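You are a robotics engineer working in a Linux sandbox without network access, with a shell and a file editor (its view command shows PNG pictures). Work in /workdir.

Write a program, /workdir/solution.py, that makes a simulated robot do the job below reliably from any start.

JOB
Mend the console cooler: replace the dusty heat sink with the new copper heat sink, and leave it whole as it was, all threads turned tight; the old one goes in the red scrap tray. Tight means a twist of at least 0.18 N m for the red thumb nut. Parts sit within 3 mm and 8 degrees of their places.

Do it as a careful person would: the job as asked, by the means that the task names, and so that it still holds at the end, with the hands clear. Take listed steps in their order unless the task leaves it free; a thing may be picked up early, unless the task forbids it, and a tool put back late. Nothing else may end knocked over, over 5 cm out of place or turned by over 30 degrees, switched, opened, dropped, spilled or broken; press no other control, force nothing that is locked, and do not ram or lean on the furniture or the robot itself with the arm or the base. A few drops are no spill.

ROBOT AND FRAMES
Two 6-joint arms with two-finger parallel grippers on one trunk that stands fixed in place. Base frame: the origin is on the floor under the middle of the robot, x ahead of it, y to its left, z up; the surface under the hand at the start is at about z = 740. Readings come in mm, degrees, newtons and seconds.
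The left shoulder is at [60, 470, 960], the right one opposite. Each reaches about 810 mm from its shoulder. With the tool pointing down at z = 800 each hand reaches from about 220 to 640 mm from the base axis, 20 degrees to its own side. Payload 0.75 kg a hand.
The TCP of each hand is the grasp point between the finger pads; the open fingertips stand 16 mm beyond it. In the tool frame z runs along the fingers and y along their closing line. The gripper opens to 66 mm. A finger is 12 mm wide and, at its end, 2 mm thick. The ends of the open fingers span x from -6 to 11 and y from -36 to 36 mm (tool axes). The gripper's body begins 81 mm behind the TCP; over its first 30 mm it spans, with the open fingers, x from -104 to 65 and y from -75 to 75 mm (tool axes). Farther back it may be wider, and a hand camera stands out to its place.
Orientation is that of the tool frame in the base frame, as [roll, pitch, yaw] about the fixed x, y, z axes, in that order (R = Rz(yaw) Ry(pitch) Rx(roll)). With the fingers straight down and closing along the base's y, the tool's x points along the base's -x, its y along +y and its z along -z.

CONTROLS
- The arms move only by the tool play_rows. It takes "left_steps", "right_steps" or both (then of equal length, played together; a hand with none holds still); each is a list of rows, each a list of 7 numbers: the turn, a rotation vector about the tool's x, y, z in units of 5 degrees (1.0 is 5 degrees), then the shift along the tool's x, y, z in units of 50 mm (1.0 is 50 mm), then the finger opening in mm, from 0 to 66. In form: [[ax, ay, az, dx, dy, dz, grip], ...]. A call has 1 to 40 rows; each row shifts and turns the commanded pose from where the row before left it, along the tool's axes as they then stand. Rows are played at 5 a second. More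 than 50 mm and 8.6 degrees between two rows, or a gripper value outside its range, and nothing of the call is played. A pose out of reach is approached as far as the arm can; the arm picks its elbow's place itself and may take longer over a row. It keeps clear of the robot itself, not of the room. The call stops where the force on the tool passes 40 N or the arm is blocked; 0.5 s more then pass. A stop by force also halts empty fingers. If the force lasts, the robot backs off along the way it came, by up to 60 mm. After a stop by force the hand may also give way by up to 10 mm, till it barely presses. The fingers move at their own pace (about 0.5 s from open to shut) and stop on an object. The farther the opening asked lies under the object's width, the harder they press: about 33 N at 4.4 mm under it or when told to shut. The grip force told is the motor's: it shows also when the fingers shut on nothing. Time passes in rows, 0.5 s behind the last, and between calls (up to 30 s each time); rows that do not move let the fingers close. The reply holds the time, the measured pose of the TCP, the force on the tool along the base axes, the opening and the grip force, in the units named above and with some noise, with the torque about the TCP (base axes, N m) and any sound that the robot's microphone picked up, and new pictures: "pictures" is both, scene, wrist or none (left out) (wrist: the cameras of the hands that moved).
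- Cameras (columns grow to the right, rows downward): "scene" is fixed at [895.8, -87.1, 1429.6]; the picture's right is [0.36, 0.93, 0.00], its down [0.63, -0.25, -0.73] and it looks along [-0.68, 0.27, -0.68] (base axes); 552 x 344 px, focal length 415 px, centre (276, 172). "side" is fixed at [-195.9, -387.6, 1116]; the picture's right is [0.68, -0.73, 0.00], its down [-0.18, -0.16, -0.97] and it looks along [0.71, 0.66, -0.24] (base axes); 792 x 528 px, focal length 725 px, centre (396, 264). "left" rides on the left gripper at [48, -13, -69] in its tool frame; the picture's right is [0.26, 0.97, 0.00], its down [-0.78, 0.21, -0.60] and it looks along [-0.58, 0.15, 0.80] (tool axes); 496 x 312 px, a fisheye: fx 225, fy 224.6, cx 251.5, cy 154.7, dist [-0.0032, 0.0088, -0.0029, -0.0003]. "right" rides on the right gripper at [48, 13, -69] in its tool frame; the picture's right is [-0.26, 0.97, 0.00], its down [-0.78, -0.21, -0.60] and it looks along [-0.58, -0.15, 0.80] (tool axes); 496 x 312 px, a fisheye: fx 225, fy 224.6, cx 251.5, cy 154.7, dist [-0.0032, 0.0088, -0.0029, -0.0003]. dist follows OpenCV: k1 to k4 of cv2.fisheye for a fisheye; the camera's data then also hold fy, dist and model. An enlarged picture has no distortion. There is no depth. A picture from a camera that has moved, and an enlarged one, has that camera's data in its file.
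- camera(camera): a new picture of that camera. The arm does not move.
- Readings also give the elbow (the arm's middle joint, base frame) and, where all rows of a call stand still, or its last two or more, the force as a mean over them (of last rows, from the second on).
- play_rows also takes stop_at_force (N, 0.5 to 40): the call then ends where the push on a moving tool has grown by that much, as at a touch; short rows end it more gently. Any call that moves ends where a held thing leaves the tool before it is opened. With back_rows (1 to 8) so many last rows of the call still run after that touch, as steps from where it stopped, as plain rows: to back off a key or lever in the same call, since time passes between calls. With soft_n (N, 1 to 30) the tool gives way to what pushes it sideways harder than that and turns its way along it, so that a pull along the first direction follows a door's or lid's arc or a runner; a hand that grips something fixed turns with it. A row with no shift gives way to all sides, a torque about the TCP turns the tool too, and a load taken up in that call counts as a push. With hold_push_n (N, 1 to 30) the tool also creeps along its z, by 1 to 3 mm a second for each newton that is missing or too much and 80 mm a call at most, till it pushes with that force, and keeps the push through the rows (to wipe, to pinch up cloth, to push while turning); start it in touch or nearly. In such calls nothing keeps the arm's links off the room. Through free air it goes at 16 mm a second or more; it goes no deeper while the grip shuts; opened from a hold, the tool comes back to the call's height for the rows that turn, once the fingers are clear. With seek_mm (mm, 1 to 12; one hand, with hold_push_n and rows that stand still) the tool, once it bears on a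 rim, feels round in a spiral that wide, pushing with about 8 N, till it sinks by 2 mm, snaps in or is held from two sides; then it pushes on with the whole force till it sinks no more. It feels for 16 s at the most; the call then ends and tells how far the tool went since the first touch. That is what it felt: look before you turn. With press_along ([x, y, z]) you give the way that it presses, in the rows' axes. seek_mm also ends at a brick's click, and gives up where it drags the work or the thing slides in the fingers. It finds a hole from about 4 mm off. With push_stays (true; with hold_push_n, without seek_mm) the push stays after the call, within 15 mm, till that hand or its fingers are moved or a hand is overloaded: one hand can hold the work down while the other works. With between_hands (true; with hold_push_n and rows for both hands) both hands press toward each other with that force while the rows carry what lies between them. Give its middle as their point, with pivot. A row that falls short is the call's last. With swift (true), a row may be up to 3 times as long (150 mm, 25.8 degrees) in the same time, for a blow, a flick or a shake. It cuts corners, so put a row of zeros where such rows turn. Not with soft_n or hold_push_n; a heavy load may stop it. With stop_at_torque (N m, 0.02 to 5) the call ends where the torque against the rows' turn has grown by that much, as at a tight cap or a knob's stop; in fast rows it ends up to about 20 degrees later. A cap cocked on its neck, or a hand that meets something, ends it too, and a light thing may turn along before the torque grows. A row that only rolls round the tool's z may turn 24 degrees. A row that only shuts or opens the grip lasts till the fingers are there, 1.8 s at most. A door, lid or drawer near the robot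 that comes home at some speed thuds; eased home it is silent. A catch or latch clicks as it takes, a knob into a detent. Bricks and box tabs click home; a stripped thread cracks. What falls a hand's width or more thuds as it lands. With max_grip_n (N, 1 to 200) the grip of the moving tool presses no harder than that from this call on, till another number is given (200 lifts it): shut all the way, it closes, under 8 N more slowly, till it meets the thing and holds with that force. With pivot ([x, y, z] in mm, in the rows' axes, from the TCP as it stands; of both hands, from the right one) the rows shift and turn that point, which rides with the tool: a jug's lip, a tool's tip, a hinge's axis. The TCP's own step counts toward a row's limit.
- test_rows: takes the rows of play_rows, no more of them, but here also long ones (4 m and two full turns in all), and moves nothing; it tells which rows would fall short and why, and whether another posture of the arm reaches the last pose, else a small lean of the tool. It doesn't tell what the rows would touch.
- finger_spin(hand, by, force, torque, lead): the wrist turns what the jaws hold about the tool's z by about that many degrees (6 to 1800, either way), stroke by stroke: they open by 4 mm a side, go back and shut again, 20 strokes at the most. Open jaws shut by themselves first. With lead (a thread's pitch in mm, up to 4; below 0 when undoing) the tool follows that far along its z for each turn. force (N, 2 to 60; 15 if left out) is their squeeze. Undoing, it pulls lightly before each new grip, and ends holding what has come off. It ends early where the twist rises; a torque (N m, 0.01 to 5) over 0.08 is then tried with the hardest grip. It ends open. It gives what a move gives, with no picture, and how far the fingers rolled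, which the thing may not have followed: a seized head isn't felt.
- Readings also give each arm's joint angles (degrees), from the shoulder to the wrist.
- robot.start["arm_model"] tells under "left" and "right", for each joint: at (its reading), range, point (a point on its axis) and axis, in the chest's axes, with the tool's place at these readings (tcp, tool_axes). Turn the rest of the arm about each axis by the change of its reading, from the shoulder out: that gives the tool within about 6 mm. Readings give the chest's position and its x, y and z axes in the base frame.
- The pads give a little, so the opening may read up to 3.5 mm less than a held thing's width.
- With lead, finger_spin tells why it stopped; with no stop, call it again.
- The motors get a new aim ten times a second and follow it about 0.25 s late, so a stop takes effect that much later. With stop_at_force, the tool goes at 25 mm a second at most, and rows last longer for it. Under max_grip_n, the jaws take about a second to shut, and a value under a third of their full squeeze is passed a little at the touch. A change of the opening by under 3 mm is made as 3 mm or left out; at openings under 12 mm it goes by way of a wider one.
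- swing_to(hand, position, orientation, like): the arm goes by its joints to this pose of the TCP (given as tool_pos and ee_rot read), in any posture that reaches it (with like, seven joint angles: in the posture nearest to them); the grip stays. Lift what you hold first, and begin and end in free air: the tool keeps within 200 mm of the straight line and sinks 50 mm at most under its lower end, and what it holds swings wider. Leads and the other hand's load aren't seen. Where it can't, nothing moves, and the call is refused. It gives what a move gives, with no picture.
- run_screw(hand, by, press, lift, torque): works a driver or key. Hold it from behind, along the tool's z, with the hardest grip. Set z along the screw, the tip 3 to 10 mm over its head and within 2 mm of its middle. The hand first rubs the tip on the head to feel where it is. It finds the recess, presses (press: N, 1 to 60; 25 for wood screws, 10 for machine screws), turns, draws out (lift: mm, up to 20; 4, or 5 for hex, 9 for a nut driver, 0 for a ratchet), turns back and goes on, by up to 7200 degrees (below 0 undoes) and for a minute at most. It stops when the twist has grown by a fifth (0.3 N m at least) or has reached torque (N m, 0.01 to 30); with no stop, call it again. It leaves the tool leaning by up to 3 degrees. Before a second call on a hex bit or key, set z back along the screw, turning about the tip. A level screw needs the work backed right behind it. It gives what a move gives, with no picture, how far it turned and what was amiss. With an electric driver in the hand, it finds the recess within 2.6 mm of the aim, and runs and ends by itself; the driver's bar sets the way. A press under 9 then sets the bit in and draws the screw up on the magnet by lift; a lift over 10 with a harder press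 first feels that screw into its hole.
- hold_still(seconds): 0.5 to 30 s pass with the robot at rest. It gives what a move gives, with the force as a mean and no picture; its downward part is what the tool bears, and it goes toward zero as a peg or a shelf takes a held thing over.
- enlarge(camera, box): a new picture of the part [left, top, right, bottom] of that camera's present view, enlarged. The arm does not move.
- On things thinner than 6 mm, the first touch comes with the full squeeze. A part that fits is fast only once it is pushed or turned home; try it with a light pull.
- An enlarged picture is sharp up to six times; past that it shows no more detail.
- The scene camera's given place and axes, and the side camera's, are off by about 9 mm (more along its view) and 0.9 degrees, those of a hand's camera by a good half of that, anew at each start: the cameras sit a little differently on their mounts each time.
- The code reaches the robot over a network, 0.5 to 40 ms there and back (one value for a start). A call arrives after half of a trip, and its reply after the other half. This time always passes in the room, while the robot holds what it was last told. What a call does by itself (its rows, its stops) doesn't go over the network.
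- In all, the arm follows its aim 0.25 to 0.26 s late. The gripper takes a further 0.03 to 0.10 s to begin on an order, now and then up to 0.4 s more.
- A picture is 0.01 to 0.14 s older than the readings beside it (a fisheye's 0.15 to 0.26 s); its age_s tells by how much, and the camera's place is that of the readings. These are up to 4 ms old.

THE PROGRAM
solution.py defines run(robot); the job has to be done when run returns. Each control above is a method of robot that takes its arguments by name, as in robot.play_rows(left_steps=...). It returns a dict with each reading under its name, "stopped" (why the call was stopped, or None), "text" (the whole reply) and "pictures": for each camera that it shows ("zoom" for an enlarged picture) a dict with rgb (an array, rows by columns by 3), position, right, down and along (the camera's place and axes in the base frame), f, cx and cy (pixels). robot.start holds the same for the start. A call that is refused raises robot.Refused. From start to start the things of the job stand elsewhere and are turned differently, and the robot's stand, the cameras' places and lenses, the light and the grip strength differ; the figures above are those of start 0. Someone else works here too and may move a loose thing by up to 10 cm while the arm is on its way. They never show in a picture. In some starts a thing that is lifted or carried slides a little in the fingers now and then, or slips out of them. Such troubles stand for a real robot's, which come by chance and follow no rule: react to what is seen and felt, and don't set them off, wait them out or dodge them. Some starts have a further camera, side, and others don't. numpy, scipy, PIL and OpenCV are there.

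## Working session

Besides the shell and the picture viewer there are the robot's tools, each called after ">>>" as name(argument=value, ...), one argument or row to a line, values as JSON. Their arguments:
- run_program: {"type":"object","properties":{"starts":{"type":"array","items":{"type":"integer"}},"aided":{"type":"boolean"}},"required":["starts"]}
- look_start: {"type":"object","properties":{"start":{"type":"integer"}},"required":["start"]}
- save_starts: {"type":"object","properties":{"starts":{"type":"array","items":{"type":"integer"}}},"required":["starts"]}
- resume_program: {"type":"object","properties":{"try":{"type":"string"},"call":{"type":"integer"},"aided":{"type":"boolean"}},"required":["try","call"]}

Start 0 reads:
time: 0.0
left_tool_pos: [324.6, 263.1, 1089.0]
left_ee_rot: [179.5, -0.7, 179.9]
left_force: [-0.2, 0.4, 0.2]
left_wrist_torque: [0.01, 0.01, -0.01]
left_opening: 66.0
left_gripper_force: 0.1
left_joint angles: [38.0, -3.7, 0.0, 88.9, 0.1, 95.7, 37.8]
left_elbow: [92.1, 445.1, 1263.0]
right_tool_pos: [353.0, -0.4, 980.2]
right_ee_rot: [-179.1, -0.6, -179.8]
right_force: [0.4, 0.3, 0.8]
right_wrist_torque: [0.03, 0.01, -0.06]
right_opening: 66.0
right_gripper_force: 0.1
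right_joint angles: [58.0, 48.6, 0.0, 28.7, 0.0, 103.8, 57.8]
right_elbow: [200.1, -246.1, 1114.0]
chest position: [0.0, 0.1, 960.1]
chest axes: [[1.0, 0.0, 0.0], [0.0, 1.0, 0.0], [0.0, 0.0, 1.0]]
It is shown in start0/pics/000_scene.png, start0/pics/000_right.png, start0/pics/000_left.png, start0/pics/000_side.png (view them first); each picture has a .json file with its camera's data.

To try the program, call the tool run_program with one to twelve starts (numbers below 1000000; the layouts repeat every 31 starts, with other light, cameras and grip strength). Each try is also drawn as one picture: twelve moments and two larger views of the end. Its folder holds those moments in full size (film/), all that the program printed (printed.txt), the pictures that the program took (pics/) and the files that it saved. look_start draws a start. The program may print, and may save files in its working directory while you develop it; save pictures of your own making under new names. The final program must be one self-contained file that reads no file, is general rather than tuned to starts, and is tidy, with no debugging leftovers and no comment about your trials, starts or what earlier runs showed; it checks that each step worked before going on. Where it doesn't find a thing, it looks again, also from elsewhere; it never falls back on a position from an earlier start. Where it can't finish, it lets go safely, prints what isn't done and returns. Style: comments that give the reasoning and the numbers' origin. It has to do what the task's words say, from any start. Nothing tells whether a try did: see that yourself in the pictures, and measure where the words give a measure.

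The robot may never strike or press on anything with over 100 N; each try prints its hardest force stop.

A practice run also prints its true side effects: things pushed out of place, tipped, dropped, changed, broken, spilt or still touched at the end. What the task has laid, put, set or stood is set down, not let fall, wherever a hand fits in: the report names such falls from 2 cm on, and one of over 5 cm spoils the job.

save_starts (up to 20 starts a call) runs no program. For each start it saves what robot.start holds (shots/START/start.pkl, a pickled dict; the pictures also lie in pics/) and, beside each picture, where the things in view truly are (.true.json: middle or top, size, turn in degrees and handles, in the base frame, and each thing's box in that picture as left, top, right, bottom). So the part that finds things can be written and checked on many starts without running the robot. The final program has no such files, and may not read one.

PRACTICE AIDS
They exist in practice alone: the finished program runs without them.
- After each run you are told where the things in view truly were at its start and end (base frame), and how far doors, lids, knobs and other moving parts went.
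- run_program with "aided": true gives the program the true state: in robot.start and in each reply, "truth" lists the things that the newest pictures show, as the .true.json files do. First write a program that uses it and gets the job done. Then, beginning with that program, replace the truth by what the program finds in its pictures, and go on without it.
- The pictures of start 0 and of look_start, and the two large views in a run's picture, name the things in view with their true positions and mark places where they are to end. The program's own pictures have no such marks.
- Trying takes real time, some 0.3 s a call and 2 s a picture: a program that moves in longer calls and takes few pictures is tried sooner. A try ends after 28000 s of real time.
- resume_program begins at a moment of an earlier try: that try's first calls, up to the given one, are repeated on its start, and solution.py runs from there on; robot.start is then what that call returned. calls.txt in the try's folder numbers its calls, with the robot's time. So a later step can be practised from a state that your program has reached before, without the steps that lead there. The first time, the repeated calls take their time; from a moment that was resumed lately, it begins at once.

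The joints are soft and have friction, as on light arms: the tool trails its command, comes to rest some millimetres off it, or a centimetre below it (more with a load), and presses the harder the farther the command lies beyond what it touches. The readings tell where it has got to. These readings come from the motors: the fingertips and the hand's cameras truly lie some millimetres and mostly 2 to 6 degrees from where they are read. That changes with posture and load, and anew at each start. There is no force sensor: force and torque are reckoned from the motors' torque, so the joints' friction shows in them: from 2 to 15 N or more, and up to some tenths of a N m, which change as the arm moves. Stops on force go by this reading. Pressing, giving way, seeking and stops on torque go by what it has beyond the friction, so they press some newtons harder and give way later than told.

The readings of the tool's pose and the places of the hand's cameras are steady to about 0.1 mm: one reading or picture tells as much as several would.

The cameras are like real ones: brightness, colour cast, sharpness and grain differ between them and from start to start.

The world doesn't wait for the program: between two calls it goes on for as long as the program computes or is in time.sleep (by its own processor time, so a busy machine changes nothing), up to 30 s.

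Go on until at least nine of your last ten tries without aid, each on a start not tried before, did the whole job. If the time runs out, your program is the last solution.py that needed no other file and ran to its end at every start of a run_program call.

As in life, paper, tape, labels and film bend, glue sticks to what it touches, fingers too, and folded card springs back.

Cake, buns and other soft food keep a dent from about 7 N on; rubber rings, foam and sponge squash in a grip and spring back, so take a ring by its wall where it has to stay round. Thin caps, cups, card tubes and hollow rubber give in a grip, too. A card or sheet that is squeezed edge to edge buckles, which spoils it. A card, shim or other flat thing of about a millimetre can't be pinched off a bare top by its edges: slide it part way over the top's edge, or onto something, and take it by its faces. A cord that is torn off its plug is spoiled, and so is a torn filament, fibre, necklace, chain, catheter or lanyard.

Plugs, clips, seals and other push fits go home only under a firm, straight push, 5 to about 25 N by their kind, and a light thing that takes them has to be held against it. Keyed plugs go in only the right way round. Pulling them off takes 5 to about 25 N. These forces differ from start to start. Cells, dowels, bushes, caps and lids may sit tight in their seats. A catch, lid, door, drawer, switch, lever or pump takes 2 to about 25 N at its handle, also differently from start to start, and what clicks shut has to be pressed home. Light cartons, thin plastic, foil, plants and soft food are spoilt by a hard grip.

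```bash
cd /workdir; ls -laR . | head -50; nproc; free -g; python3 -c "import numpy, scipy, cv2, PIL; print(numpy.__version__, scipy.__version__, cv2.__version__, PIL.__version__)"; for f in start0/pics/*.json; do echo $f; cat $f; echo; done
```

```text
.:
total 16
drwxr-xr-x  4 agent agent 4096 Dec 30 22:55 .
drwxr-xr-x 22 root  root  4096 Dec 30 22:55 ..
drwxr-xr-x  2 agent agent 4096 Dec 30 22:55 pics
drwxr-xr-x  3 agent agent 4096 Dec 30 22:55 start0

./pics:
total 8
drwxr-xr-x 2 agent agent 4096 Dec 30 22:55 .
drwxr-xr-x 4 agent agent 4096 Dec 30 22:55 ..

./start0:
total 12
drwxr-xr-x 3 agent agent 4096 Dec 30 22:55 .
drwxr-xr-x 4 agent agent 4096 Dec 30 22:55 ..
drwxr-xr-x 2 agent agent 4096 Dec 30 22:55 pics

./start0/pics:
total 1380
drwxr-xr-x 2 agent agent   4096 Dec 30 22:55 .
drwxr-xr-x 3 agent agent   4096 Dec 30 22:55 ..
-rw-r--r-- 1 agent agent    272 Jan  1  1970 000_left.json
-rw-r--r-- 1 agent agent 201188 Jan  1  1970 000_left.png
-rw-r--r-- 1 agent agent    275 Jan  1  1970 000_right.json
-rw-r--r-- 1 agent agent 260860 Jan  1  1970 000_right.png
-rw-r--r-- 1 agent agent    195 Jan  1  1970 000_scene.json
-rw-r--r-- 1 agent agent 262964 Jan  1  1970 000_scene.png
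-rw-r--r-- 1 agent agent    198 Jan  1  1970 000_side.json
-rw-r--r-- 1 agent agent 652202 Jan  1  1970 000_side.png
2
               total        used        free      shared  buff/cache   available
Mem:               3           0           3           0           0           3
Swap:              0           0           0
2.3.5 1.16.1 4.12.0 12.3.0
start0/pics/000_left.json
{"position": [276.2, 248.8, 1158.8], "right": [-0.2543, 0.967, 0.0103], "down": [0.7828, 0.1996, 0.5894], "along": [0.568, 0.1579, -0.8078], "f": 225.0, "cx": 251.5, "cy": 154.7, "fy": 224.6, "dist": [-0.0032, 0.0088, -0.0029, -0.0003], "model": "fisheye", "age_s": 0.217}
start0/pics/000_right.json
{"position": [305.4, 13.7, 1050.9], "right": [0.2533, 0.9672, -0.0178], "down": [0.7817, -0.1938, 0.5928], "along": [0.5699, -0.1641, -0.8052], "f": 225.0, "cx": 251.5, "cy": 154.7, "fy": 224.6, "dist": [-0.0032, 0.0088, -0.0029, -0.0003], "model": "fisheye", "age_s": 0.169}
start0/pics/000_scene.json
{"position": [895.8, -87.1, 1429.6], "right": [0.3639, 0.9314, 0.0], "down": [0.6331, -0.2473, -0.7335], "along": [-0.6832, 0.2669, -0.6797], "f": 415.2, "cx": 276.0, "cy": 172.0, "age_s": 0.082}
start0/pics/000_side.json
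{"position": [-195.9, -387.6, 1116.0], "right": [0.6798, -0.7334, 0.0], "down": [-0.1772, -0.1643, -0.9704], "along": [0.7116, 0.6597, -0.2416], "f": 725.3, "cx": 396.0, "cy": 264.0, "age_s": 0.092}
```

View /workdir/start0/pics/000_scene.png

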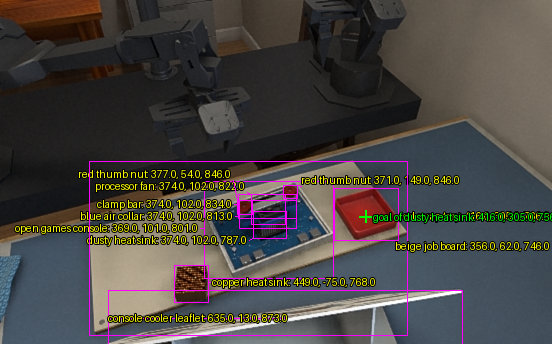

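View /workdir/start0/pics/000_right.png

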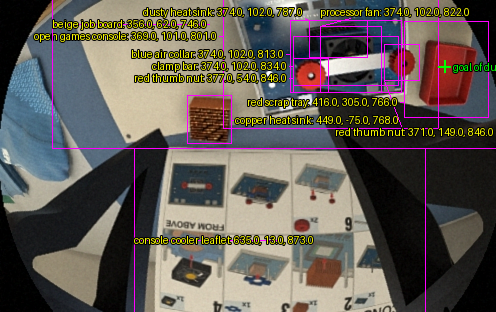

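View /workdir/start0/pics/000_left.png

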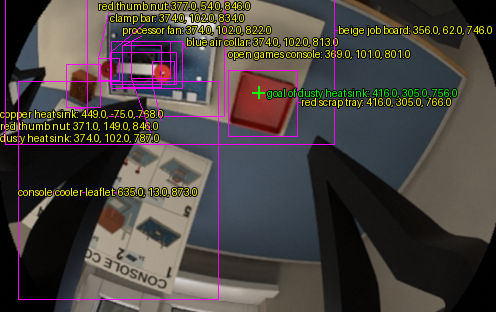

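View /workdir/start0/pics/000_side.png

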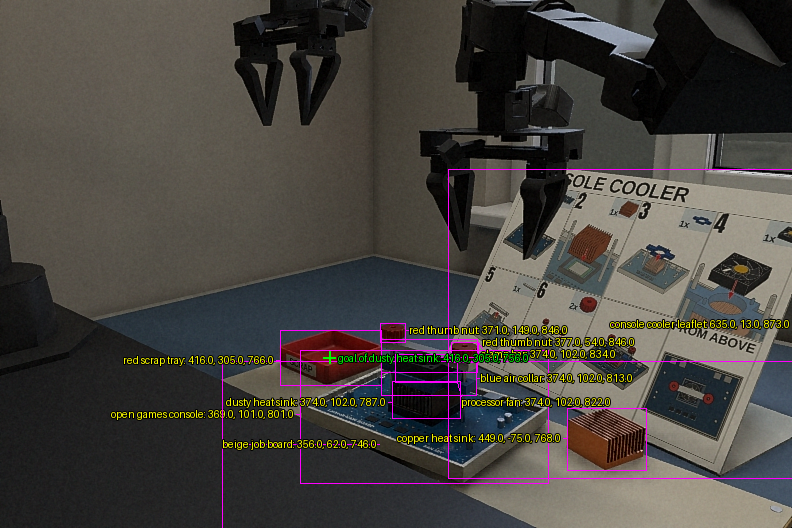

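>>> save_starts(
  starts=[0,1,2,3,4,5,6,7,8,9,10,11,12,13,14,15],
)

```text
shots/0: start.pkl, pics/000_scene.true.json, pics/000_right.true.json, pics/000_left.true.json, pics/000_side.true.json
shots/1: start.pkl, pics/000_scene.true.json, pics/000_right.true.json, pics/000_left.true.json, pics/000_side.true.json
shots/2: start.pkl, pics/000_scene.true.json, pics/000_right.true.json, pics/000_left.true.json, pics/000_side.true.json
shots/3: start.pkl, pics/000_scene.true.json, pics/000_right.true.json, pics/000_left.true.json, pics/000_side.true.json
shots/4: start.pkl, pics/000_scene.true.json, pics/000_right.true.json, pics/000_left.true.json, pics/000_side.true.json
shots/5: start.pkl, pics/000_scene.true.json, pics/000_right.true.json, pics/000_left.true.json, pics/000_side.true.json
shots/6: start.pkl, pics/000_scene.true.json, pics/000_right.true.json, pics/000_left.true.json, pics/000_side.true.json
shots/7: start.pkl, pics/000_scene.true.json, pics/000_right.true.json, pics/000_left.true.json, pics/000_side.true.json
shots/8: start.pkl, pics/000_scene.true.json, pics/000_right.true.json, pics/000_left.true.json, pics/000_side.true.json
shots/9: start.pkl, pics/000_scene.true.json, pics/000_right.true.json, pics/000_left.true.json, pics/000_side.true.json
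shots/10: start.pkl, pics/000_scene.true.json, pics/000_right.true.json, pics/000_left.true.json, pics/000_side.true.json
shots/11: start.pkl, pics/000_scene.true.json, pics/000_right.true.json, pics/000_left.true.json, pics/000_side.true.json
shots/12: start.pkl, pics/000_scene.true.json, pics/000_right.true.json, pics/000_left.true.json, pics/000_side.true.json
shots/13: start.pkl, pics/000_scene.true.json, pics/000_right.true.json, pics/000_left.true.json, pics/000_side.true.json
shots/14: start.pkl, pics/000_scene.true.json, pics/000_right.true.json, pics/000_left.true.json, pics/000_side.true.json
shots/15: start.pkl, pics/000_scene.true.json, pics/000_right.true.json, pics/000_left.true.json, pics/000_side.true.json
```

>>> save_starts(
  starts=[16,17,18,19,20,21,22,23,24,25,26,27,28,29,30],
)

```text
shots/16: start.pkl, pics/000_scene.true.json, pics/000_right.true.json, pics/000_left.true.json, pics/000_side.true.json
shots/17: start.pkl, pics/000_scene.true.json, pics/000_right.true.json, pics/000_left.true.json, pics/000_side.true.json
shots/18: start.pkl, pics/000_scene.true.json, pics/000_right.true.json, pics/000_left.true.json, pics/000_side.true.json
shots/19: start.pkl, pics/000_scene.true.json, pics/000_right.true.json, pics/000_left.true.json, pics/000_side.true.json
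shots/20: start.pkl, pics/000_scene.true.json, pics/000_right.true.json, pics/000_left.true.json, pics/000_side.true.json
shots/21: start.pkl, pics/000_scene.true.json, pics/000_right.true.json, pics/000_left.true.json, pics/000_side.true.json
shots/22: start.pkl, pics/000_scene.true.json, pics/000_right.true.json, pics/000_left.true.json, pics/000_side.true.json
shots/23: start.pkl, pics/000_scene.true.json, pics/000_right.true.json, pics/000_left.true.json, pics/000_side.true.json
shots/24: start.pkl, pics/000_scene.true.json, pics/000_right.true.json, pics/000_left.true.json, pics/000_side.true.json
shots/25: start.pkl, pics/000_scene.true.json, pics/000_right.true.json, pics/000_left.true.json, pics/000_side.true.json
shots/26: start.pkl, pics/000_scene.true.json, pics/000_right.true.json, pics/000_left.true.json, pics/000_side.true.json
shots/27: start.pkl, pics/000_scene.true.json, pics/000_right.true.json, pics/000_left.true.json, pics/000_side.true.json
shots/28: start.pkl, pics/000_scene.true.json, pics/000_right.true.json, pics/000_left.true.json, pics/000_side.true.json
shots/29: start.pkl, pics/000_scene.true.json, pics/000_right.true.json, pics/000_left.true.json, pics/000_side.true.json
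shots/30: start.pkl, pics/000_scene.true.json, pics/000_right.true.json, pics/000_left.true.json, pics/000_side.true.json
```

```bash
cd /workdir; ls -R shots/0; cat shots/0/pics/000_scene.true.json; echo; python3 -c "
import pickle
s=pickle.load(open('shots/0/start.pkl','rb'))
for k,v in s.items():
    if k=='pictures':
        for c,p in v.items(): print(c,{a:(b if a!='rgb' else b.shape) for a,b in p.items()})
    else: print(k,':',v)
"
```

```text
shots/0:
pics
start.pkl

shots/0/pics:
000_left.json
000_left.png
000_left.true.json
000_right.json
000_right.png
000_right.true.json
000_scene.json
000_scene.png
000_scene.true.json
000_side.json
000_side.png
000_side.true.json
{"time_s": 0.0, "things": [{"name": "open games console", "centre": [369.0, 101.0, 801.0], "size": [216.0, 166.0, 98.0], "yaw": -86.0, "tilt": 0, "foot_top_z": [752.0, 850.0], "box": [204, 181, 333, 278]}, {"name": "copper heat sink", "centre": [449.0, -75.0, 768.0], "size": [54.0, 54.0, 32.0], "yaw": -17.0, "tilt": 0, "foot_top_z": [752.0, 784.0], "box": [174, 265, 208, 302]}, {"name": "blue air collar", "centre": [374.0, 102.0, 813.0], "size": [115.0, 54.0, 20.0], "yaw": -86.0, "tilt": 0, "foot_top_z": [803.0, 823.0], "box": [239, 200, 296, 228]}, {"name": "processor fan", "centre": [374.0, 102.0, 822.0], "size": [50.0, 50.0, 15.0], "yaw": -86.0, "tilt": 0, "foot_top_z": [815.0, 830.0], "box": [251, 194, 285, 224]}, {"name": "clamp bar", "centre": [374.0, 102.0, 834.0], "size": [118.0, 16.0, 9.0], "yaw": -86.0, "tilt": 0, "foot_top_z": [830.0, 839.0], "box": [238, 194, 296, 218]}, {"name": "red thumb nut", "centre": [371.0, 149.0, 846.0], "size": [28.0, 28.0, 15.0], "yaw": -86.0, "tilt": 0, "foot_top_z": [839.0, 854.0], "box": [283, 185, 297, 198]}, {"name": "red thumb nut", "centre": [377.0, 54.0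, 846.0], "size": [28.0, 28.0, 15.0], "yaw": -86.0, "tilt": 0, "foot_top_z": [839.0, 854.0], "box": [237, 200, 252, 214]}, {"name": "dusty heat sink", "centre": [374.0, 102.0, 787.0], "size": [54.0, 54.0, 32.0], "yaw": -86.0, "tilt": 0, "foot_top_z": [771.0, 803.0], "box": [253, 211, 286, 238]}, {"name": "scrap tray", "top": [416.0, 305.0, 756.0], "size": [94.0, 94.0], "yaw": -91.0}, {"name": "beige job board", "centre": [356.0, 62.0, 746.0], "size": [620.0, 240.0, 12.0], "yaw": -91.0, "tilt": 0, "foot_top_z": [740.0, 752.0], "box": [89, 161, 407, 335]}, {"name": "console cooler leaflet", "centre": [635.0, 13.0, 873.0], "size": [420.0, 193.0, 265.0], "yaw": -102.0, "tilt": 0, "foot_top_z": [740.0, 1005.0], "box": [108, 290, 462, 344]}, {"name": "red scrap tray", "centre": [416.0, 305.0, 766.0], "size": [100.0, 100.0, 28.0], "yaw": -91.0, "tilt": 0, "foot_top_z": [752.0, 780.0], "box": [334, 188, 398, 240]}]}
stopped : None
text : time: 0.0
left_tool_pos: [324.6, 263.1, 1089.0]
left_ee_rot: [179.5, -0.7, 179.9]
left_force: [-0.2, 0.4, 0.2]
left_wrist_torque: [0.01, 0.01, -0.01]
left_opening: 66.0
left_gripper_force: 0.1
left_joint angles: [38.0, -3.7, 0.0, 88.9, 0.1, 95.7, 37.8]
left_elbow: [92.1, 445.1, 1263.0]
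right_tool_pos: [353.0, -0.4, 980.2]
right_ee_rot: [-179.1, -0.6, -179.8]
right_force: [0.4, 0.3, 0.8]
right_wrist_torque: [0.03, 0.01, -0.06]
right_opening: 66.0
right_gripper_force: 0.1
right_joint angles: [58.0, 48.6, 0.0, 28.7, 0.0, 103.8, 57.8]
right_elbow: [200.1, -246.1, 1114.0]
chest position: [0.0, 0.1, 960.1]
chest axes: [[1.0, 0.0, 0.0], [0.0, 1.0, 0.0], [0.0, 0.0, 1.0]]
time : 0.0
left_tool_pos : [324.6, 263.1, 1089.0]
left_ee_rot : [179.5, -0.7, 179.9]
left_force : [-0.2, 0.4, 0.2]
left_wrist_torque : [0.01, 0.01, -0.01]
left_opening : 66.0
left_gripper_force : 0.1
left_joint angles : [38.0, -3.7, 0.0, 88.9, 0.1, 95.7, 37.8]
left_elbow : [92.1, 445.1, 1263.0]
right_tool_pos : [353.0, -0.4, 980.2]
right_ee_rot : [-179.1, -0.6, -179.8]
right_force : [0.4, 0.3, 0.8]
right_wrist_torque : [0.03, 0.01, -0.06]
right_opening : 66.0
right_gripper_force : 0.1
right_joint angles : [58.0, 48.6, 0.0, 28.7, 0.0, 103.8, 57.8]
right_elbow : [200.1, -246.1, 1114.0]
chest position : [0.0, 0.1, 960.1]
chest axes : [[1.0, 0.0, 0.0], [0.0, 1.0, 0.0], [0.0, 0.0, 1.0]]
scene {'position': array([ 895.8,  -87.1, 1429.6]), 'right': array([0.3639, 0.9314, 0.    ]), 'down': array([ 0.6331, -0.2473, -0.7335]), 'along': array([-0.6832,  0.2669, -0.6797]), 'f': 415.2, 'cx': 276.0, 'cy': 172.0, 'age_s': 0.082, 'rgb': (344, 552, 3)}
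right {'position': array([ 305.4,   13.7, 1050.9]), 'right': array([ 0.2533,  0.9672, -0.0178]), 'down': array([ 0.7817, -0.1938,  0.5928]), 'along': array([ 0.5699, -0.1641, -0.8052]), 'f': 225.0, 'cx': 251.5, 'cy': 154.7, 'fy': 224.6, 'dist': array([-0.0032,  0.0088, -0.0029, -0.0003]), 'model': 'fisheye', 'age_s': 0.169, 'rgb': (312, 496, 3)}
left {'position': array([ 276.2,  248.8, 1158.8]), 'right': array([-0.2543,  0.967 ,  0.0103]), 'down': array([0.7828, 0.1996, 0.5894]), 'along': array([ 0.568 ,  0.1579, -0.8078]), 'f': 225.0, 'cx': 251.5, 'cy': 154.7, 'fy': 224.6, 'dist': array([-0.0032,  0.0088, -0.0029, -0.0003]), 'model': 'fisheye', 'age_s': 0.217, 'rgb': (312, 496, 3)}
side {'position': array([-195.9, -387.6, 1116. ]), 'right': array([ 0.6798, -0.7334,  0.    ]), 'down': array([-0.1772, -0.1643, -0.9704]), 'along': array([ 0.7116,  0.6597, -0.2416]), 'f': 725.3, 'cx': 396.0, 'cy': 264.0, 'age_s': 0.092, 'rgb': (528, 792, 3)}
arm_model : {'left': {'at': [37.97, -3.72, 0.01, 88.87, 0.09, 95.7, 37.84], 'range': [[-175.0, 175.0], [-104.0, 70.0], [0.0, 0.0], [2.0, 178.0], [-175.0, 175.0], [-105.0, 126.0], [-175.0, 175.0]], 'point': [[60.0, 470.0, -48.1], [60.0, 470.0, 0.0], [60.0, 470.0, 0.0], [91.5, 445.4, 303.2], [248.6, 322.8, 320.1], [327.2, 261.5, 328.6], [325.9, 262.4, 223.8]], 'axis': [[0.0, 0.0, -1.0], [0.6152, 0.7884, 0.0], [0.0, 0.0, 0.0], [0.6152, 0.7884, 0.0], [-0.7856, 0.613, -0.0845], [0.6153, 0.7883, -0.0015], [0.0126, -0.008, 0.9999]], 'slides': [False, False, False, False, False, False, False], 'tcp': [324.7, 263.1, 128.9], 'tool_axes': [[-0.9999, 0.0016, 0.0118], [0.0017, 1.0, 0.0079], [-0.0118, 0.008, -0.9999]]}, 'right': {'at': [58.03, 48.6, 0.0, 28.65, 0.04, 103.81, 57.8], 'range': [[-175.0, 175.0], [-104.0, 70.0], [0.0, 0.0], [2.0, 178.0],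 [-175.0, 175.0], [-105.0, 126.0], [-175.0, 175.0]], 'point': [[60.0, -470.0, -48.0], [60.0, -470.0, 0.0], [60.0, -470.0, 0.0], [200.0, -245.7, 153.7], [303.3, -80.2, 197.8], [355.0, 2.5, 219.9], [353.9, 0.9, 115.1]], 'axis': [[0.0, 0.0, 1.0], [-0.8483, 0.5295, 0.0], [0.0, 0.0, 0.0], [-0.8483, 0.5295, 0.0], [0.5165, 0.8274, 0.2205], [-0.8484, 0.5294, 0.0008], [-0.0105, -0.0154, -0.9998]], 'slides': [False, False, False, False, False, False, False], 'tcp': [353.0, -0.5, 20.2], 'tool_axes': [[-0.9999, -0.0032, 0.0097], [-0.0034, 0.9999, -0.0153], [-0.0097, -0.0154, -0.9998]]}}
```

```bash
cd /workdir; cat > tools_list.py <<'E'
import json,pickle,glob,numpy as np
for s in range(31):
    T={}
    st=pickle.load(open(f'shots/{s}/start.pkl','rb'))
    seen=[]
    for f in sorted(glob.glob(f'shots/{s}/pics/*.true.json')):
        for t in json.load(open(f))['things']:
            k=(t['name'],tuple(t.get('centre',t.get('top'))))
            if k not in seen:
                seen.append(k); T.setdefault(t['name'],[]).append(t)
    print('START',s,[k for k in st if isinstance(st[k],dict) and 'rgb' in st[k]],'L',st['left_tool_pos'],'R',st['right_tool_pos'], 'scene',st['scene']['position'])
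    for n,l in T.items():
        for t in l:
            print('   ',n,t.get('centre',t.get('top')),t['size'],t['yaw'],t.get('foot_top_z',''))
E
python3 tools_list.py | head -120
```

```text
Traceback (most recent call last):
  File "/workdir/tools_list.py", line 11, in <module>
    print('START',s,[k for k in st if isinstance(st[k],dict) and 'rgb' in st[k]],'L',st['left_tool_pos'],'R',st['right_tool_pos'], 'scene',st['scene']['position'])
                                                                                                                                           ~~^^^^^^^^^
KeyError: 'scene'
```

```bash
cd /workdir; python3 -c "
from PIL import Image
im=Image.open('shots/0/pics/000_side.png').crop((260,150,792,528)); im=im.resize((im.width*3,im.height*3),Image.LANCZOS); im.save('/tmp/a.png')
W=Image.new('RGB',(552*3,344*4))
for i in range(12):
    W.paste(Image.open(f'shots/{i}/pics/000_scene.png'),(552*(i%3),344*(i//3)))
W.save('/tmp/b.png')
"
```

```text
(no output)
```

View /tmp/a.png

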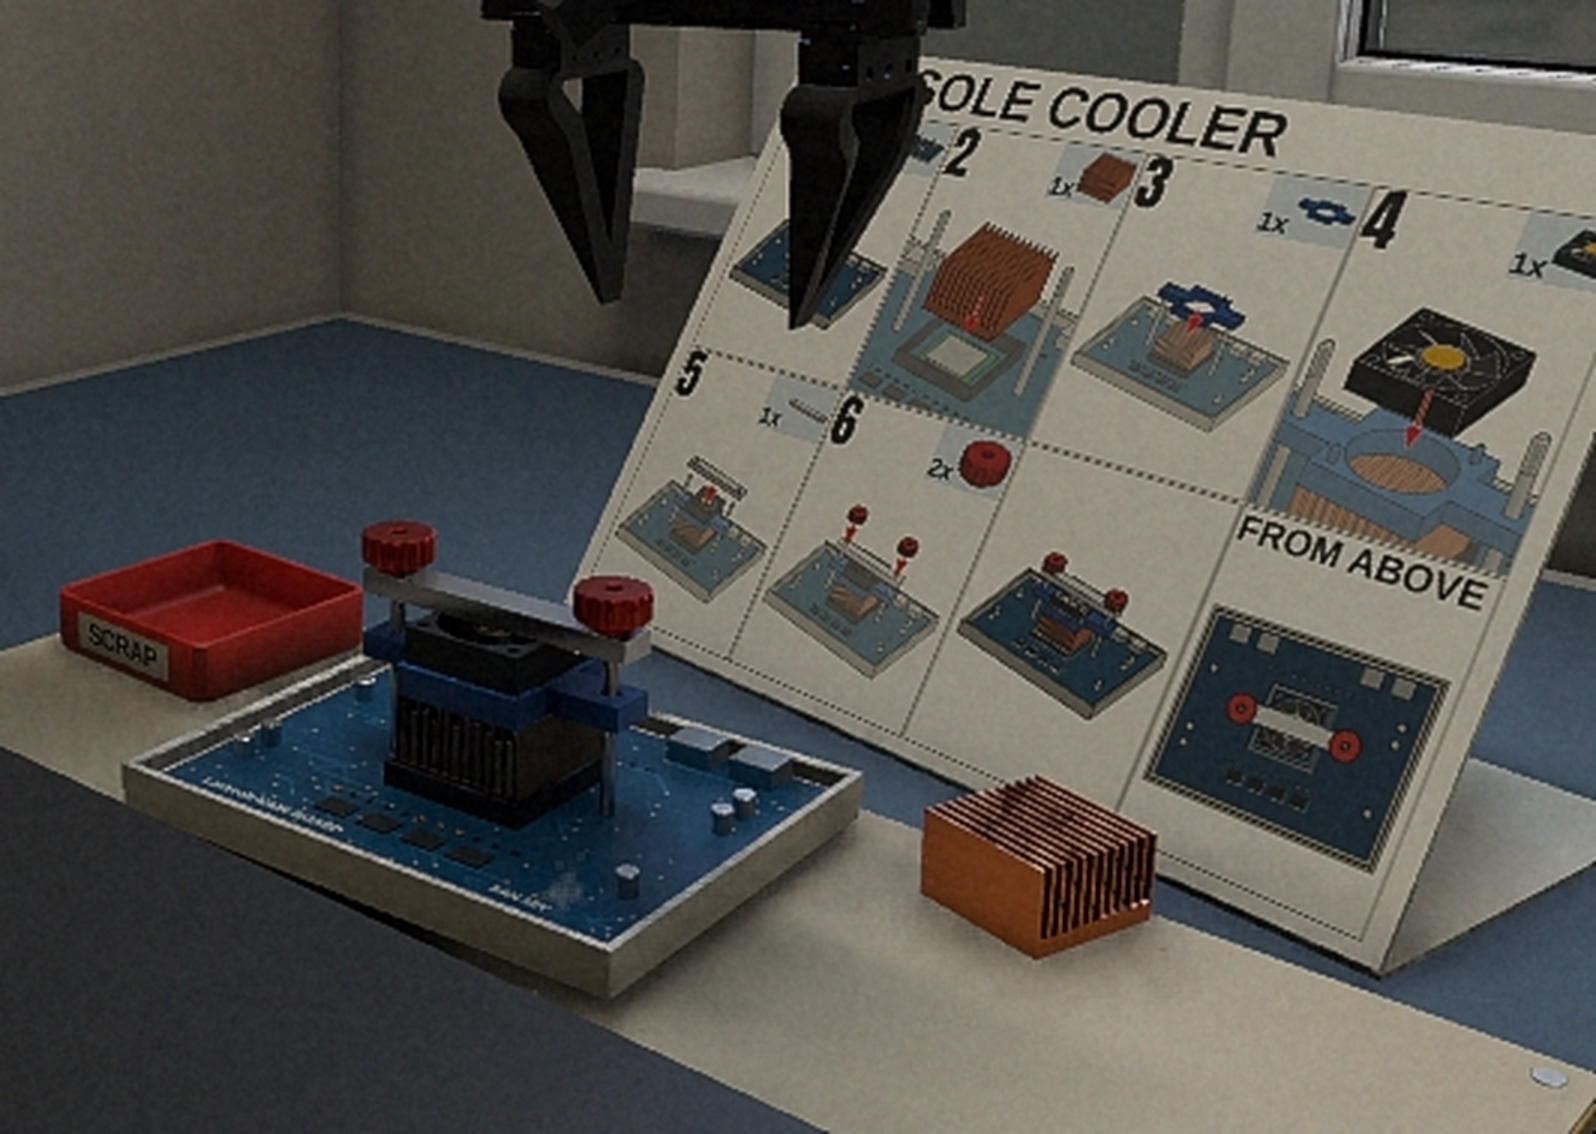

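View /tmp/b.png

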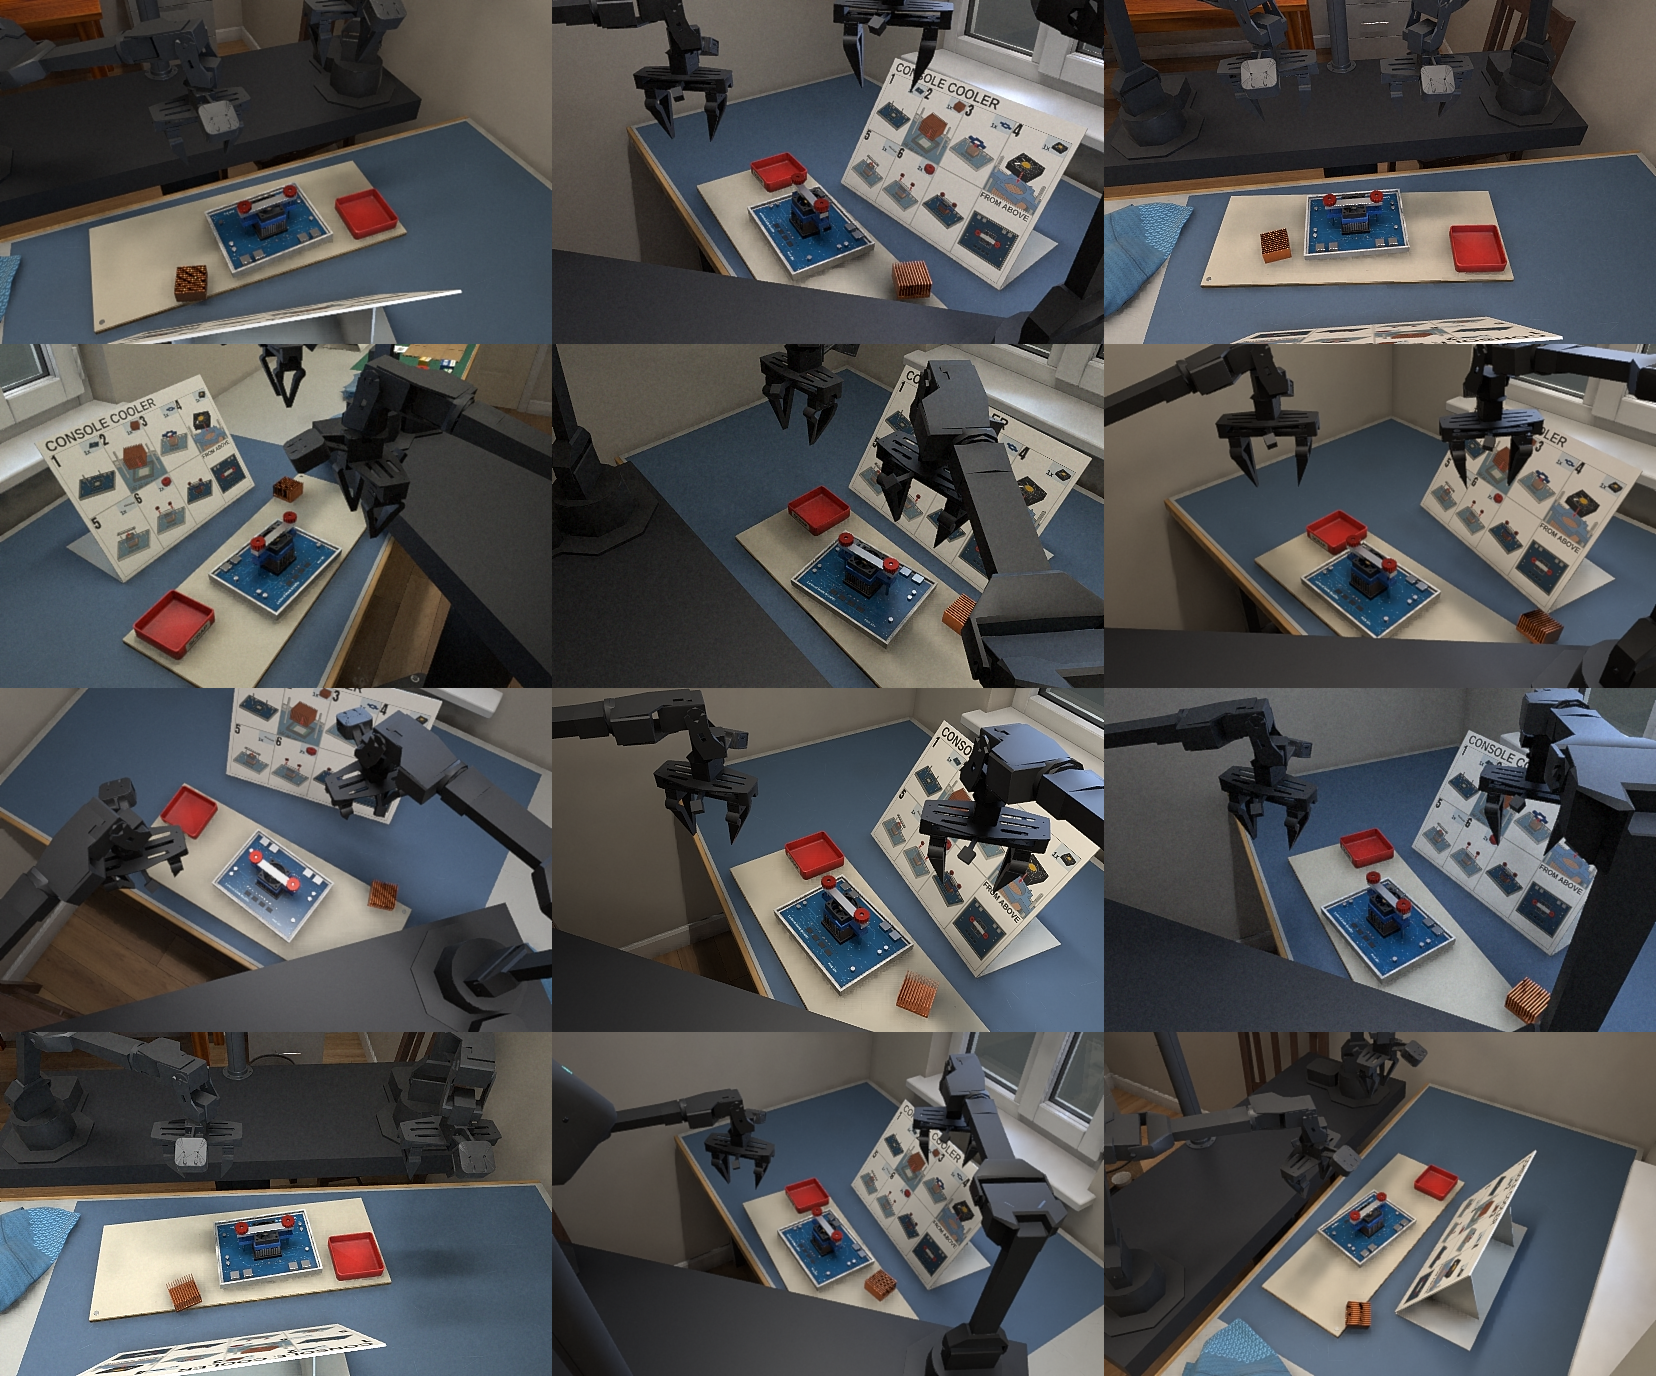

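```bash
cd /workdir; cat > tools_list.py <<'E'
import json,pickle,glob,numpy as np
for s in range(31):
    T={}
    st=pickle.load(open(f'shots/{s}/start.pkl','rb'))
    seen=[]
    for f in sorted(glob.glob(f'shots/{s}/pics/*.true.json')):
        for t in json.load(open(f))['things']:
            k=(t['name'],tuple(t.get('centre',t.get('top'))))
            if k not in seen:
                seen.append(k); T.setdefault(t['name'],[]).append(t)
    g=lambda n:(T[n][0]['centre'],T[n][0]['yaw']) if n in T else None
    print(s,len(st['pictures']),'L',np.round(st['left_tool_pos']).astype(int),'R',np.round(st['right_tool_pos']).astype(int),'bar',g('clamp bar'),'cu',g('copper heat sink'),'tray',g('red scrap tray'),'board',g('beige job board'),'leaf',g('console cooler leaflet'), [n for n in T if n not in ('open games console','copper heat sink','blue air collar','processor fan','clamp bar','red thumb nut','dusty heat sink','scrap tray','beige job board','console cooler leaflet','red scrap tray')])
print()
for s in range(31):
    T={}
    for f in sorted(glob.glob(f'shots/{s}/pics/*.true.json')):
        for t in json.load(open(f))['things']:
            T[t['name']]=t
    print(s,[ (T[n]['size'],T[n]['yaw']) for n in ('copper heat sink','blue air collar','processor fan','clamp bar','red thumb nut','dusty heat sink') if n in T])
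E
python3 tools_list.py | sed 's/\.0//g'
```

```text
0 4 L [ 325  263 1089] R [353   0 980] bar ([374, 102, 834], -86) cu ([449, -75, 768], -17) tray ([416, 305, 766], -91) board ([356, 62, 746], -91) leaf ([635, 13, 873], -102) []
1 4 L [346  64 981] R [ 330 -256 1106] bar ([396, -121, 834], -140) cu ([290, -320, 768], -74) tray ([571, -6, 766], -138) board ([354, -130, 746], -138) leaf ([527, -369, 873], -130) []
2 4 L [ 327  134 1028] R [ 331 -121 1052] bar ([360, -2, 834], -91) cu ([398, -171, 768], 10) tray ([455, 241, 766], -96) board ([375, 3, 746], -96) leaf ([677, 8, 873], -93) []
3 4 L [352   3 980] R [ 376 -298 1055] bar ([433, -164, 834], -146) cu ([322, -398, 768], 125) tray ([641, -77, 766], -140) board ([418, -193, 746], -140) leaf ([611, -430, 873], -144) []
4 4 L [ 360  210 1036] R [ 349  -52 1023] bar ([380, 59, 834], -79) cu ([458, -110, 768], -177) tray ([438, 266, 766], -90) board ([382, 22, 746], -90) leaf ([643, 88, 873], -92) []
5 4 L [ 351   17 1013] R [ 358 -316 1014] bar ([362, -131, 834], -133) cu ([273, -431, 764], 38) tray ([529, -43, 766], -133) board ([321, -184, 746], -133) leaf ([554, -426, 873], -147) []
6 4 L [ 350   44 1006] R [ 381 -331 1012] bar ([357, -163, 834], -142) cu ([266, -387, 768], -118) tray ([574, -12, 766], -136) board ([360, -144, 746], -136) leaf ([630, -347, 873], -124) []
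7 4 L [344  74 982] R [ 345 -317 1011] bar ([390, -130, 834], -125) cu ([297, -288, 768], -96) tray ([558, -9, 766], -132) board ([352, -153, 746], -132) leaf ([597, -313, 873], -139) []
8 4 L [288  -8 981] R [ 386 -385 1012] bar ([374, -174, 834], -124) cu ([293, -453, 768], -117) tray ([588, -36, 766], -132) board ([383, -181, 746], -132) leaf ([625, -352, 873], -123) []
9 4 L [ 407  358 1013] R [349 -48 981] bar ([381, 66, 834], -82) cu ([484, -102, 768], -66) tray ([411, 257, 766], -85) board ([379, 8, 746], -85) leaf ([670, 2, 873], -85) []
10 4 L [347  57 981] R [ 390 -375 1100] bar ([384, -132, 834], -135) cu ([295, -289, 768], 146) tray ([554, -32, 766], -139) board ([333, -150, 746], -139) leaf ([553, -348, 873], -141) []
11 4 L [ 313  164 1093] R [ 326 -135 1020] bar ([377, 6, 834], -105) cu ([493, -239, 766], 120) tray ([461, 256, 766], -95) board ([385, 17, 746], -95) leaf ([654, 31, 873], -90) []
12 4 L [ 434  382 1004] R [ 288  -20 1038] bar ([346, 63, 834], -90) cu ([446, -211, 768], -111) tray ([431, 273, 766], -95) board ([355, 34, 746], -95) leaf ([665, 102, 873], -92) []
13 4 L [ 346  289 1052] R [348 -54 982] bar ([369, 103, 834], -94) cu ([377, -57, 768], 144) tray ([429, 297, 766], -92) board ([368, 53, 746], -92) leaf ([676, 102, 873], -99) []
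14 4 L [ 342  240 1035] R [ 281  -65 1064] bar ([365, 48, 834], -102) cu ([444, -132, 768], -115) tray ([416, 264, 766], -88) board ([369, 17, 746], -88) leaf None []
15 4 L [ 337  248 1078] R [ 352  -17 1010] bar ([364, 80, 834], -88) cu ([435, -125, 768], 176) tray ([440, 272, 766], -96) board ([361, 34, 746], -96) leaf ([634, 70, 873], -92) []
16 4 L [ 296  195 1092] R [ 336 -105  982] bar ([383, 38, 834], -87) cu ([473, -139, 768], 0) tray ([396, 260, 766], -84) board ([365, 11, 746], -84) leaf ([648, 89, 873], -95) []
17 4 L [ 348   57 1025] R [ 340 -311 1011] bar ([365, -138, 834], -133) cu ([258, -270, 768], -37) tray ([553, -36, 766], -135) board ([340, -169, 746], -135) leaf ([562, -399, 873], -152) []
18 4 L [ 379  280 1014] R [ 340  -92 1038] bar ([460, 58, 834], -86) cu ([534, -162, 768], -96) tray ([517, 301, 766], -91) board ([459, 56, 746], -91) leaf None []
19 4 L [ 350  271 1046] R [ 347  -64 1023] bar ([392, 86, 834], -97) cu ([528, -213, 766], 82) tray ([453, 292, 766], -90) board ([399, 47, 746], -90) leaf ([668, 102, 873], -98) []
20 4 L [ 300  188 1086] R [ 281  -64 1066] bar ([371, 26, 834], -94) cu ([431, -177, 768], 122) tray ([411, 225, 766], -92) board ([347, -18, 746], -92) leaf ([628, -9, 873], -97) []
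21 4 L [ 370  272 1026] R [345 -69 981] bar ([373, 25, 834], -94) cu ([356, -146, 768], 162) tray ([416, 243, 766], -91) board ([357, -1, 746], -91) leaf ([637, -20, 873], -97) []
22 4 L [ 369  245 1073] R [ 333 -114  982] bar ([362, 28, 834], -87) cu ([464, -182, 768], 62) tray ([420, 281, 766], -89) board ([367, 36, 746], -89) leaf ([663, 105, 873], -93) []
23 4 L [ 333  253 1026] R [ 344  -76 1027] bar ([378, 37, 834], -87) cu ([484, -210, 768], -79) tray ([464, 298, 766], -95) board ([388, 59, 746], -95) leaf ([698, 96, 873], -82) []
24 4 L [ 337  248 1105] R [ 284  -49 1045] bar ([358, 69, 834], -89) cu ([473, -93, 768], 79) tray ([425, 304, 766], -91) board ([364, 61, 746], -91) leaf ([660, 98, 873], -95) []
25 4 L [352  21 980] R [ 385 -303 1038] bar ([355, -136, 834], -138) cu ([244, -445, 768], 140) tray ([540, -41, 766], -134) board ([331, -181, 746], -134) leaf ([569, -383, 873], -134) []
26 4 L [ 345  235 1073] R [346 -66 982] bar ([366, 72, 834], -84) cu ([471, -107, 768], -14) tray ([449, 329, 766], -92) board ([384, 87, 746], -92) leaf ([688, 43, 873], -73) []
27 4 L [ 330  124 1052] R [ 320 -148 1016] bar ([349, -25, 834], -94) cu ([445, -221, 768], -3) tray ([398, 238, 766], -89) board ([348, -8, 746], -89) leaf ([643, -23, 873], -89) []
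28 4 L [ 353  222 1046] R [346 -66 982] bar ([376, 29, 834], -94) cu ([500, -135, 768], 157) tray ([424, 274, 766], -86) board ([388, 26, 746], -86) leaf ([680, 95, 873], -95) []
29 4 L [ 307  174 1070] R [ 333 -114 1037] bar ([375, 24, 834], -97) cu ([453, -146, 768], -86) tray ([418, 278, 766], -86) board ([381, 29, 746], -86) leaf ([682, 103, 873], -97) []
30 4 L [348  50 981] R [ 327 -260 1077] bar ([409, -122, 834], -114) cu ([354, -321, 768], 79) tray ([595, 49, 766], -126) board ([406, -116, 746], -126) leaf ([608, -374, 873], -133) []

0 [([54, 54, 32], -17), ([115, 54, 20], -86), ([50, 50, 15], -86), ([118, 16, 9], -86), ([28, 28, 15], -86), ([54, 54, 32], -86)]
1 [([54, 54, 32], -74), ([115, 54, 20], -140), ([50, 50, 15], -140), ([118, 16, 9], -140), ([28, 28, 15], -140), ([54, 54, 32], -140)]
2 [([54, 54, 32], 10), ([115, 54, 20], -91), ([50, 50, 15], -91), ([118, 16, 9], -91), ([28, 28, 15], -91), ([54, 54, 32], -91)]
3 [([54, 54, 32], 125), ([115, 54, 20], -146), ([50, 50, 15], -146), ([118, 16, 9], -146), ([28, 28, 15], -146), ([54, 54, 32], -146)]
4 [([54, 54, 32], -177), ([115, 54, 20], -79), ([50, 50, 15], -79), ([118, 16, 9], -79), ([28, 28, 15], -79), ([54, 54, 32], -79)]
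5 [([54, 54, 32], 38), ([115, 54, 20], -133), ([50, 50, 15], -133), ([118, 16, 9], -133), ([28, 28, 15], -133), ([54, 54, 32], -133)]
6 [([54, 54, 32], -118), ([115, 54, 20], -142), ([50, 50, 15], -142), ([118, 16, 9], -142), ([28, 28, 15], -142), ([54, 54, 32], -142)]
7 [([54, 54, 32], -96), ([115, 54, 20], -125), ([50, 50, 15], -125), ([118, 16, 9], -125), ([28, 28, 15], -125), ([54, 54, 32], -125)]
8 [([54, 54, 32], -117), ([115, 54, 20], -124), ([50, 50, 15], -124), ([118, 16, 9], -124), ([28, 28, 15], -124), ([54, 54, 32], -124)]
9 [([54, 54, 32], -66), ([115, 54, 20], -82), ([50, 50, 15], -82), ([118, 16, 9], -82), ([28, 28, 15], -82), ([54, 54, 32], -82)]
10 [([54, 54, 32], 146), ([115, 54, 20], -135), ([50, 50, 15], -135), ([118, 16, 9], -135), ([28, 28, 15], -135), ([54, 54, 32], -135)]
11 [([54, 54, 32], 120), ([115, 54, 20], -105), ([50, 50, 15], -105), ([118, 16, 9], -105), ([28, 28, 15], -105), ([54, 54, 32], -105)]
12 [([54, 54, 32], -111), ([115, 54, 20], -90), ([50, 50, 15], -90), ([118, 16, 9], -90), ([28, 28, 15], -90), ([54, 54, 32], -90)]
13 [([54, 54, 32], 144), ([115, 54, 20], -94), ([50, 50, 15], -94), ([118, 16, 9], -94), ([28, 28, 15], -94), ([54, 54, 32], -94)]
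14 [([54, 54, 32], -115), ([115, 54, 20], -102), ([50, 50, 15], -102), ([118, 16, 9], -102), ([28, 28, 15], -102), ([54, 54, 32], -102)]
15 [([54, 54, 32], 176), ([115, 54, 20], -88), ([50, 50, 15], -88), ([118, 16, 9], -88), ([28, 28, 15], -88), ([54, 54, 32], -88)]
16 [([54, 54, 32], 0), ([115, 54, 20], -87), ([50, 50, 15], -87), ([118, 16, 9], -87), ([28, 28, 15], -87), ([54, 54, 32], -87)]
17 [([54, 54, 32], -37), ([115, 54, 20], -133), ([50, 50, 15], -133), ([118, 16, 9], -133), ([28, 28, 15], -133), ([54, 54, 32], -133)]
18 [([54, 54, 32], -96), ([115, 54, 20], -86), ([50, 50, 15], -86), ([118, 16, 9], -86), ([28, 28, 15], -86), ([54, 54, 32], -86)]
19 [([54, 54, 32], 82), ([115, 54, 20], -97), ([50, 50, 15], -97), ([118, 16, 9], -97), ([28, 28, 15], -97), ([54, 54, 32], -97)]
20 [([54, 54, 32], 122), ([115, 54, 20], -94), ([50, 50, 15], -94), ([118, 16, 9], -94), ([28, 28, 15], -94), ([54, 54, 32], -94)]
21 [([54, 54, 32], 162), ([115, 54, 20], -94), ([50, 50, 15], -94), ([118, 16, 9], -94), ([28, 28, 15], -94), ([54, 54, 32], -94)]
22 [([54, 54, 32], 62), ([115, 54, 20], -87), ([50, 50, 15], -87), ([118, 16, 9], -87), ([28, 28, 15], -87), ([54, 54, 32], -87)]
23 [([54, 54, 32], -79), ([115, 54, 20], -87), ([50, 50, 15], -87), ([118, 16, 9], -87), ([28, 28, 15], -87), ([54, 54, 32], -87)]
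24 [([54, 54, 32], 79), ([115, 54, 20], -89), ([50, 50, 15], -89), ([118, 16, 9], -89), ([28, 28, 15], -89), ([54, 54, 32], -89)]
25 [([54, 54, 32], 140), ([115, 54, 20], -138), ([50, 50, 15], -138), ([118, 16, 9], -138), ([28, 28, 15], -138), ([54, 54, 32], -138)]
26 [([54, 54, 32], -14), ([115, 54, 20], -84), ([50, 50, 15], -84), ([118, 16, 9], -84), ([28, 28, 15], -84), ([54, 54, 32], -84)]
27 [([54, 54, 32], -3), ([115, 54, 20], -94), ([50, 50, 15], -94), ([118, 16, 9], -94), ([28, 28, 15], -94), ([54, 54, 32], -94)]
28 [([54, 54, 32], 157), ([115, 54, 20], -94), ([50, 50, 15], -94), ([118, 16, 9], -94), ([28, 28, 15], -94), ([54, 54, 32], -94)]
29 [([54, 54, 32], -86), ([115, 54, 20], -97), ([50, 50, 15], -97), ([118, 16, 9], -97), ([28, 28, 15], -97), ([54, 54, 32], -97)]
30 [([54, 54, 32], 79), ([115, 54, 20], -114), ([50, 50, 15], -114), ([118, 16, 9], -114), ([28, 28, 15], -114), ([54, 54, 32], -114)]
```

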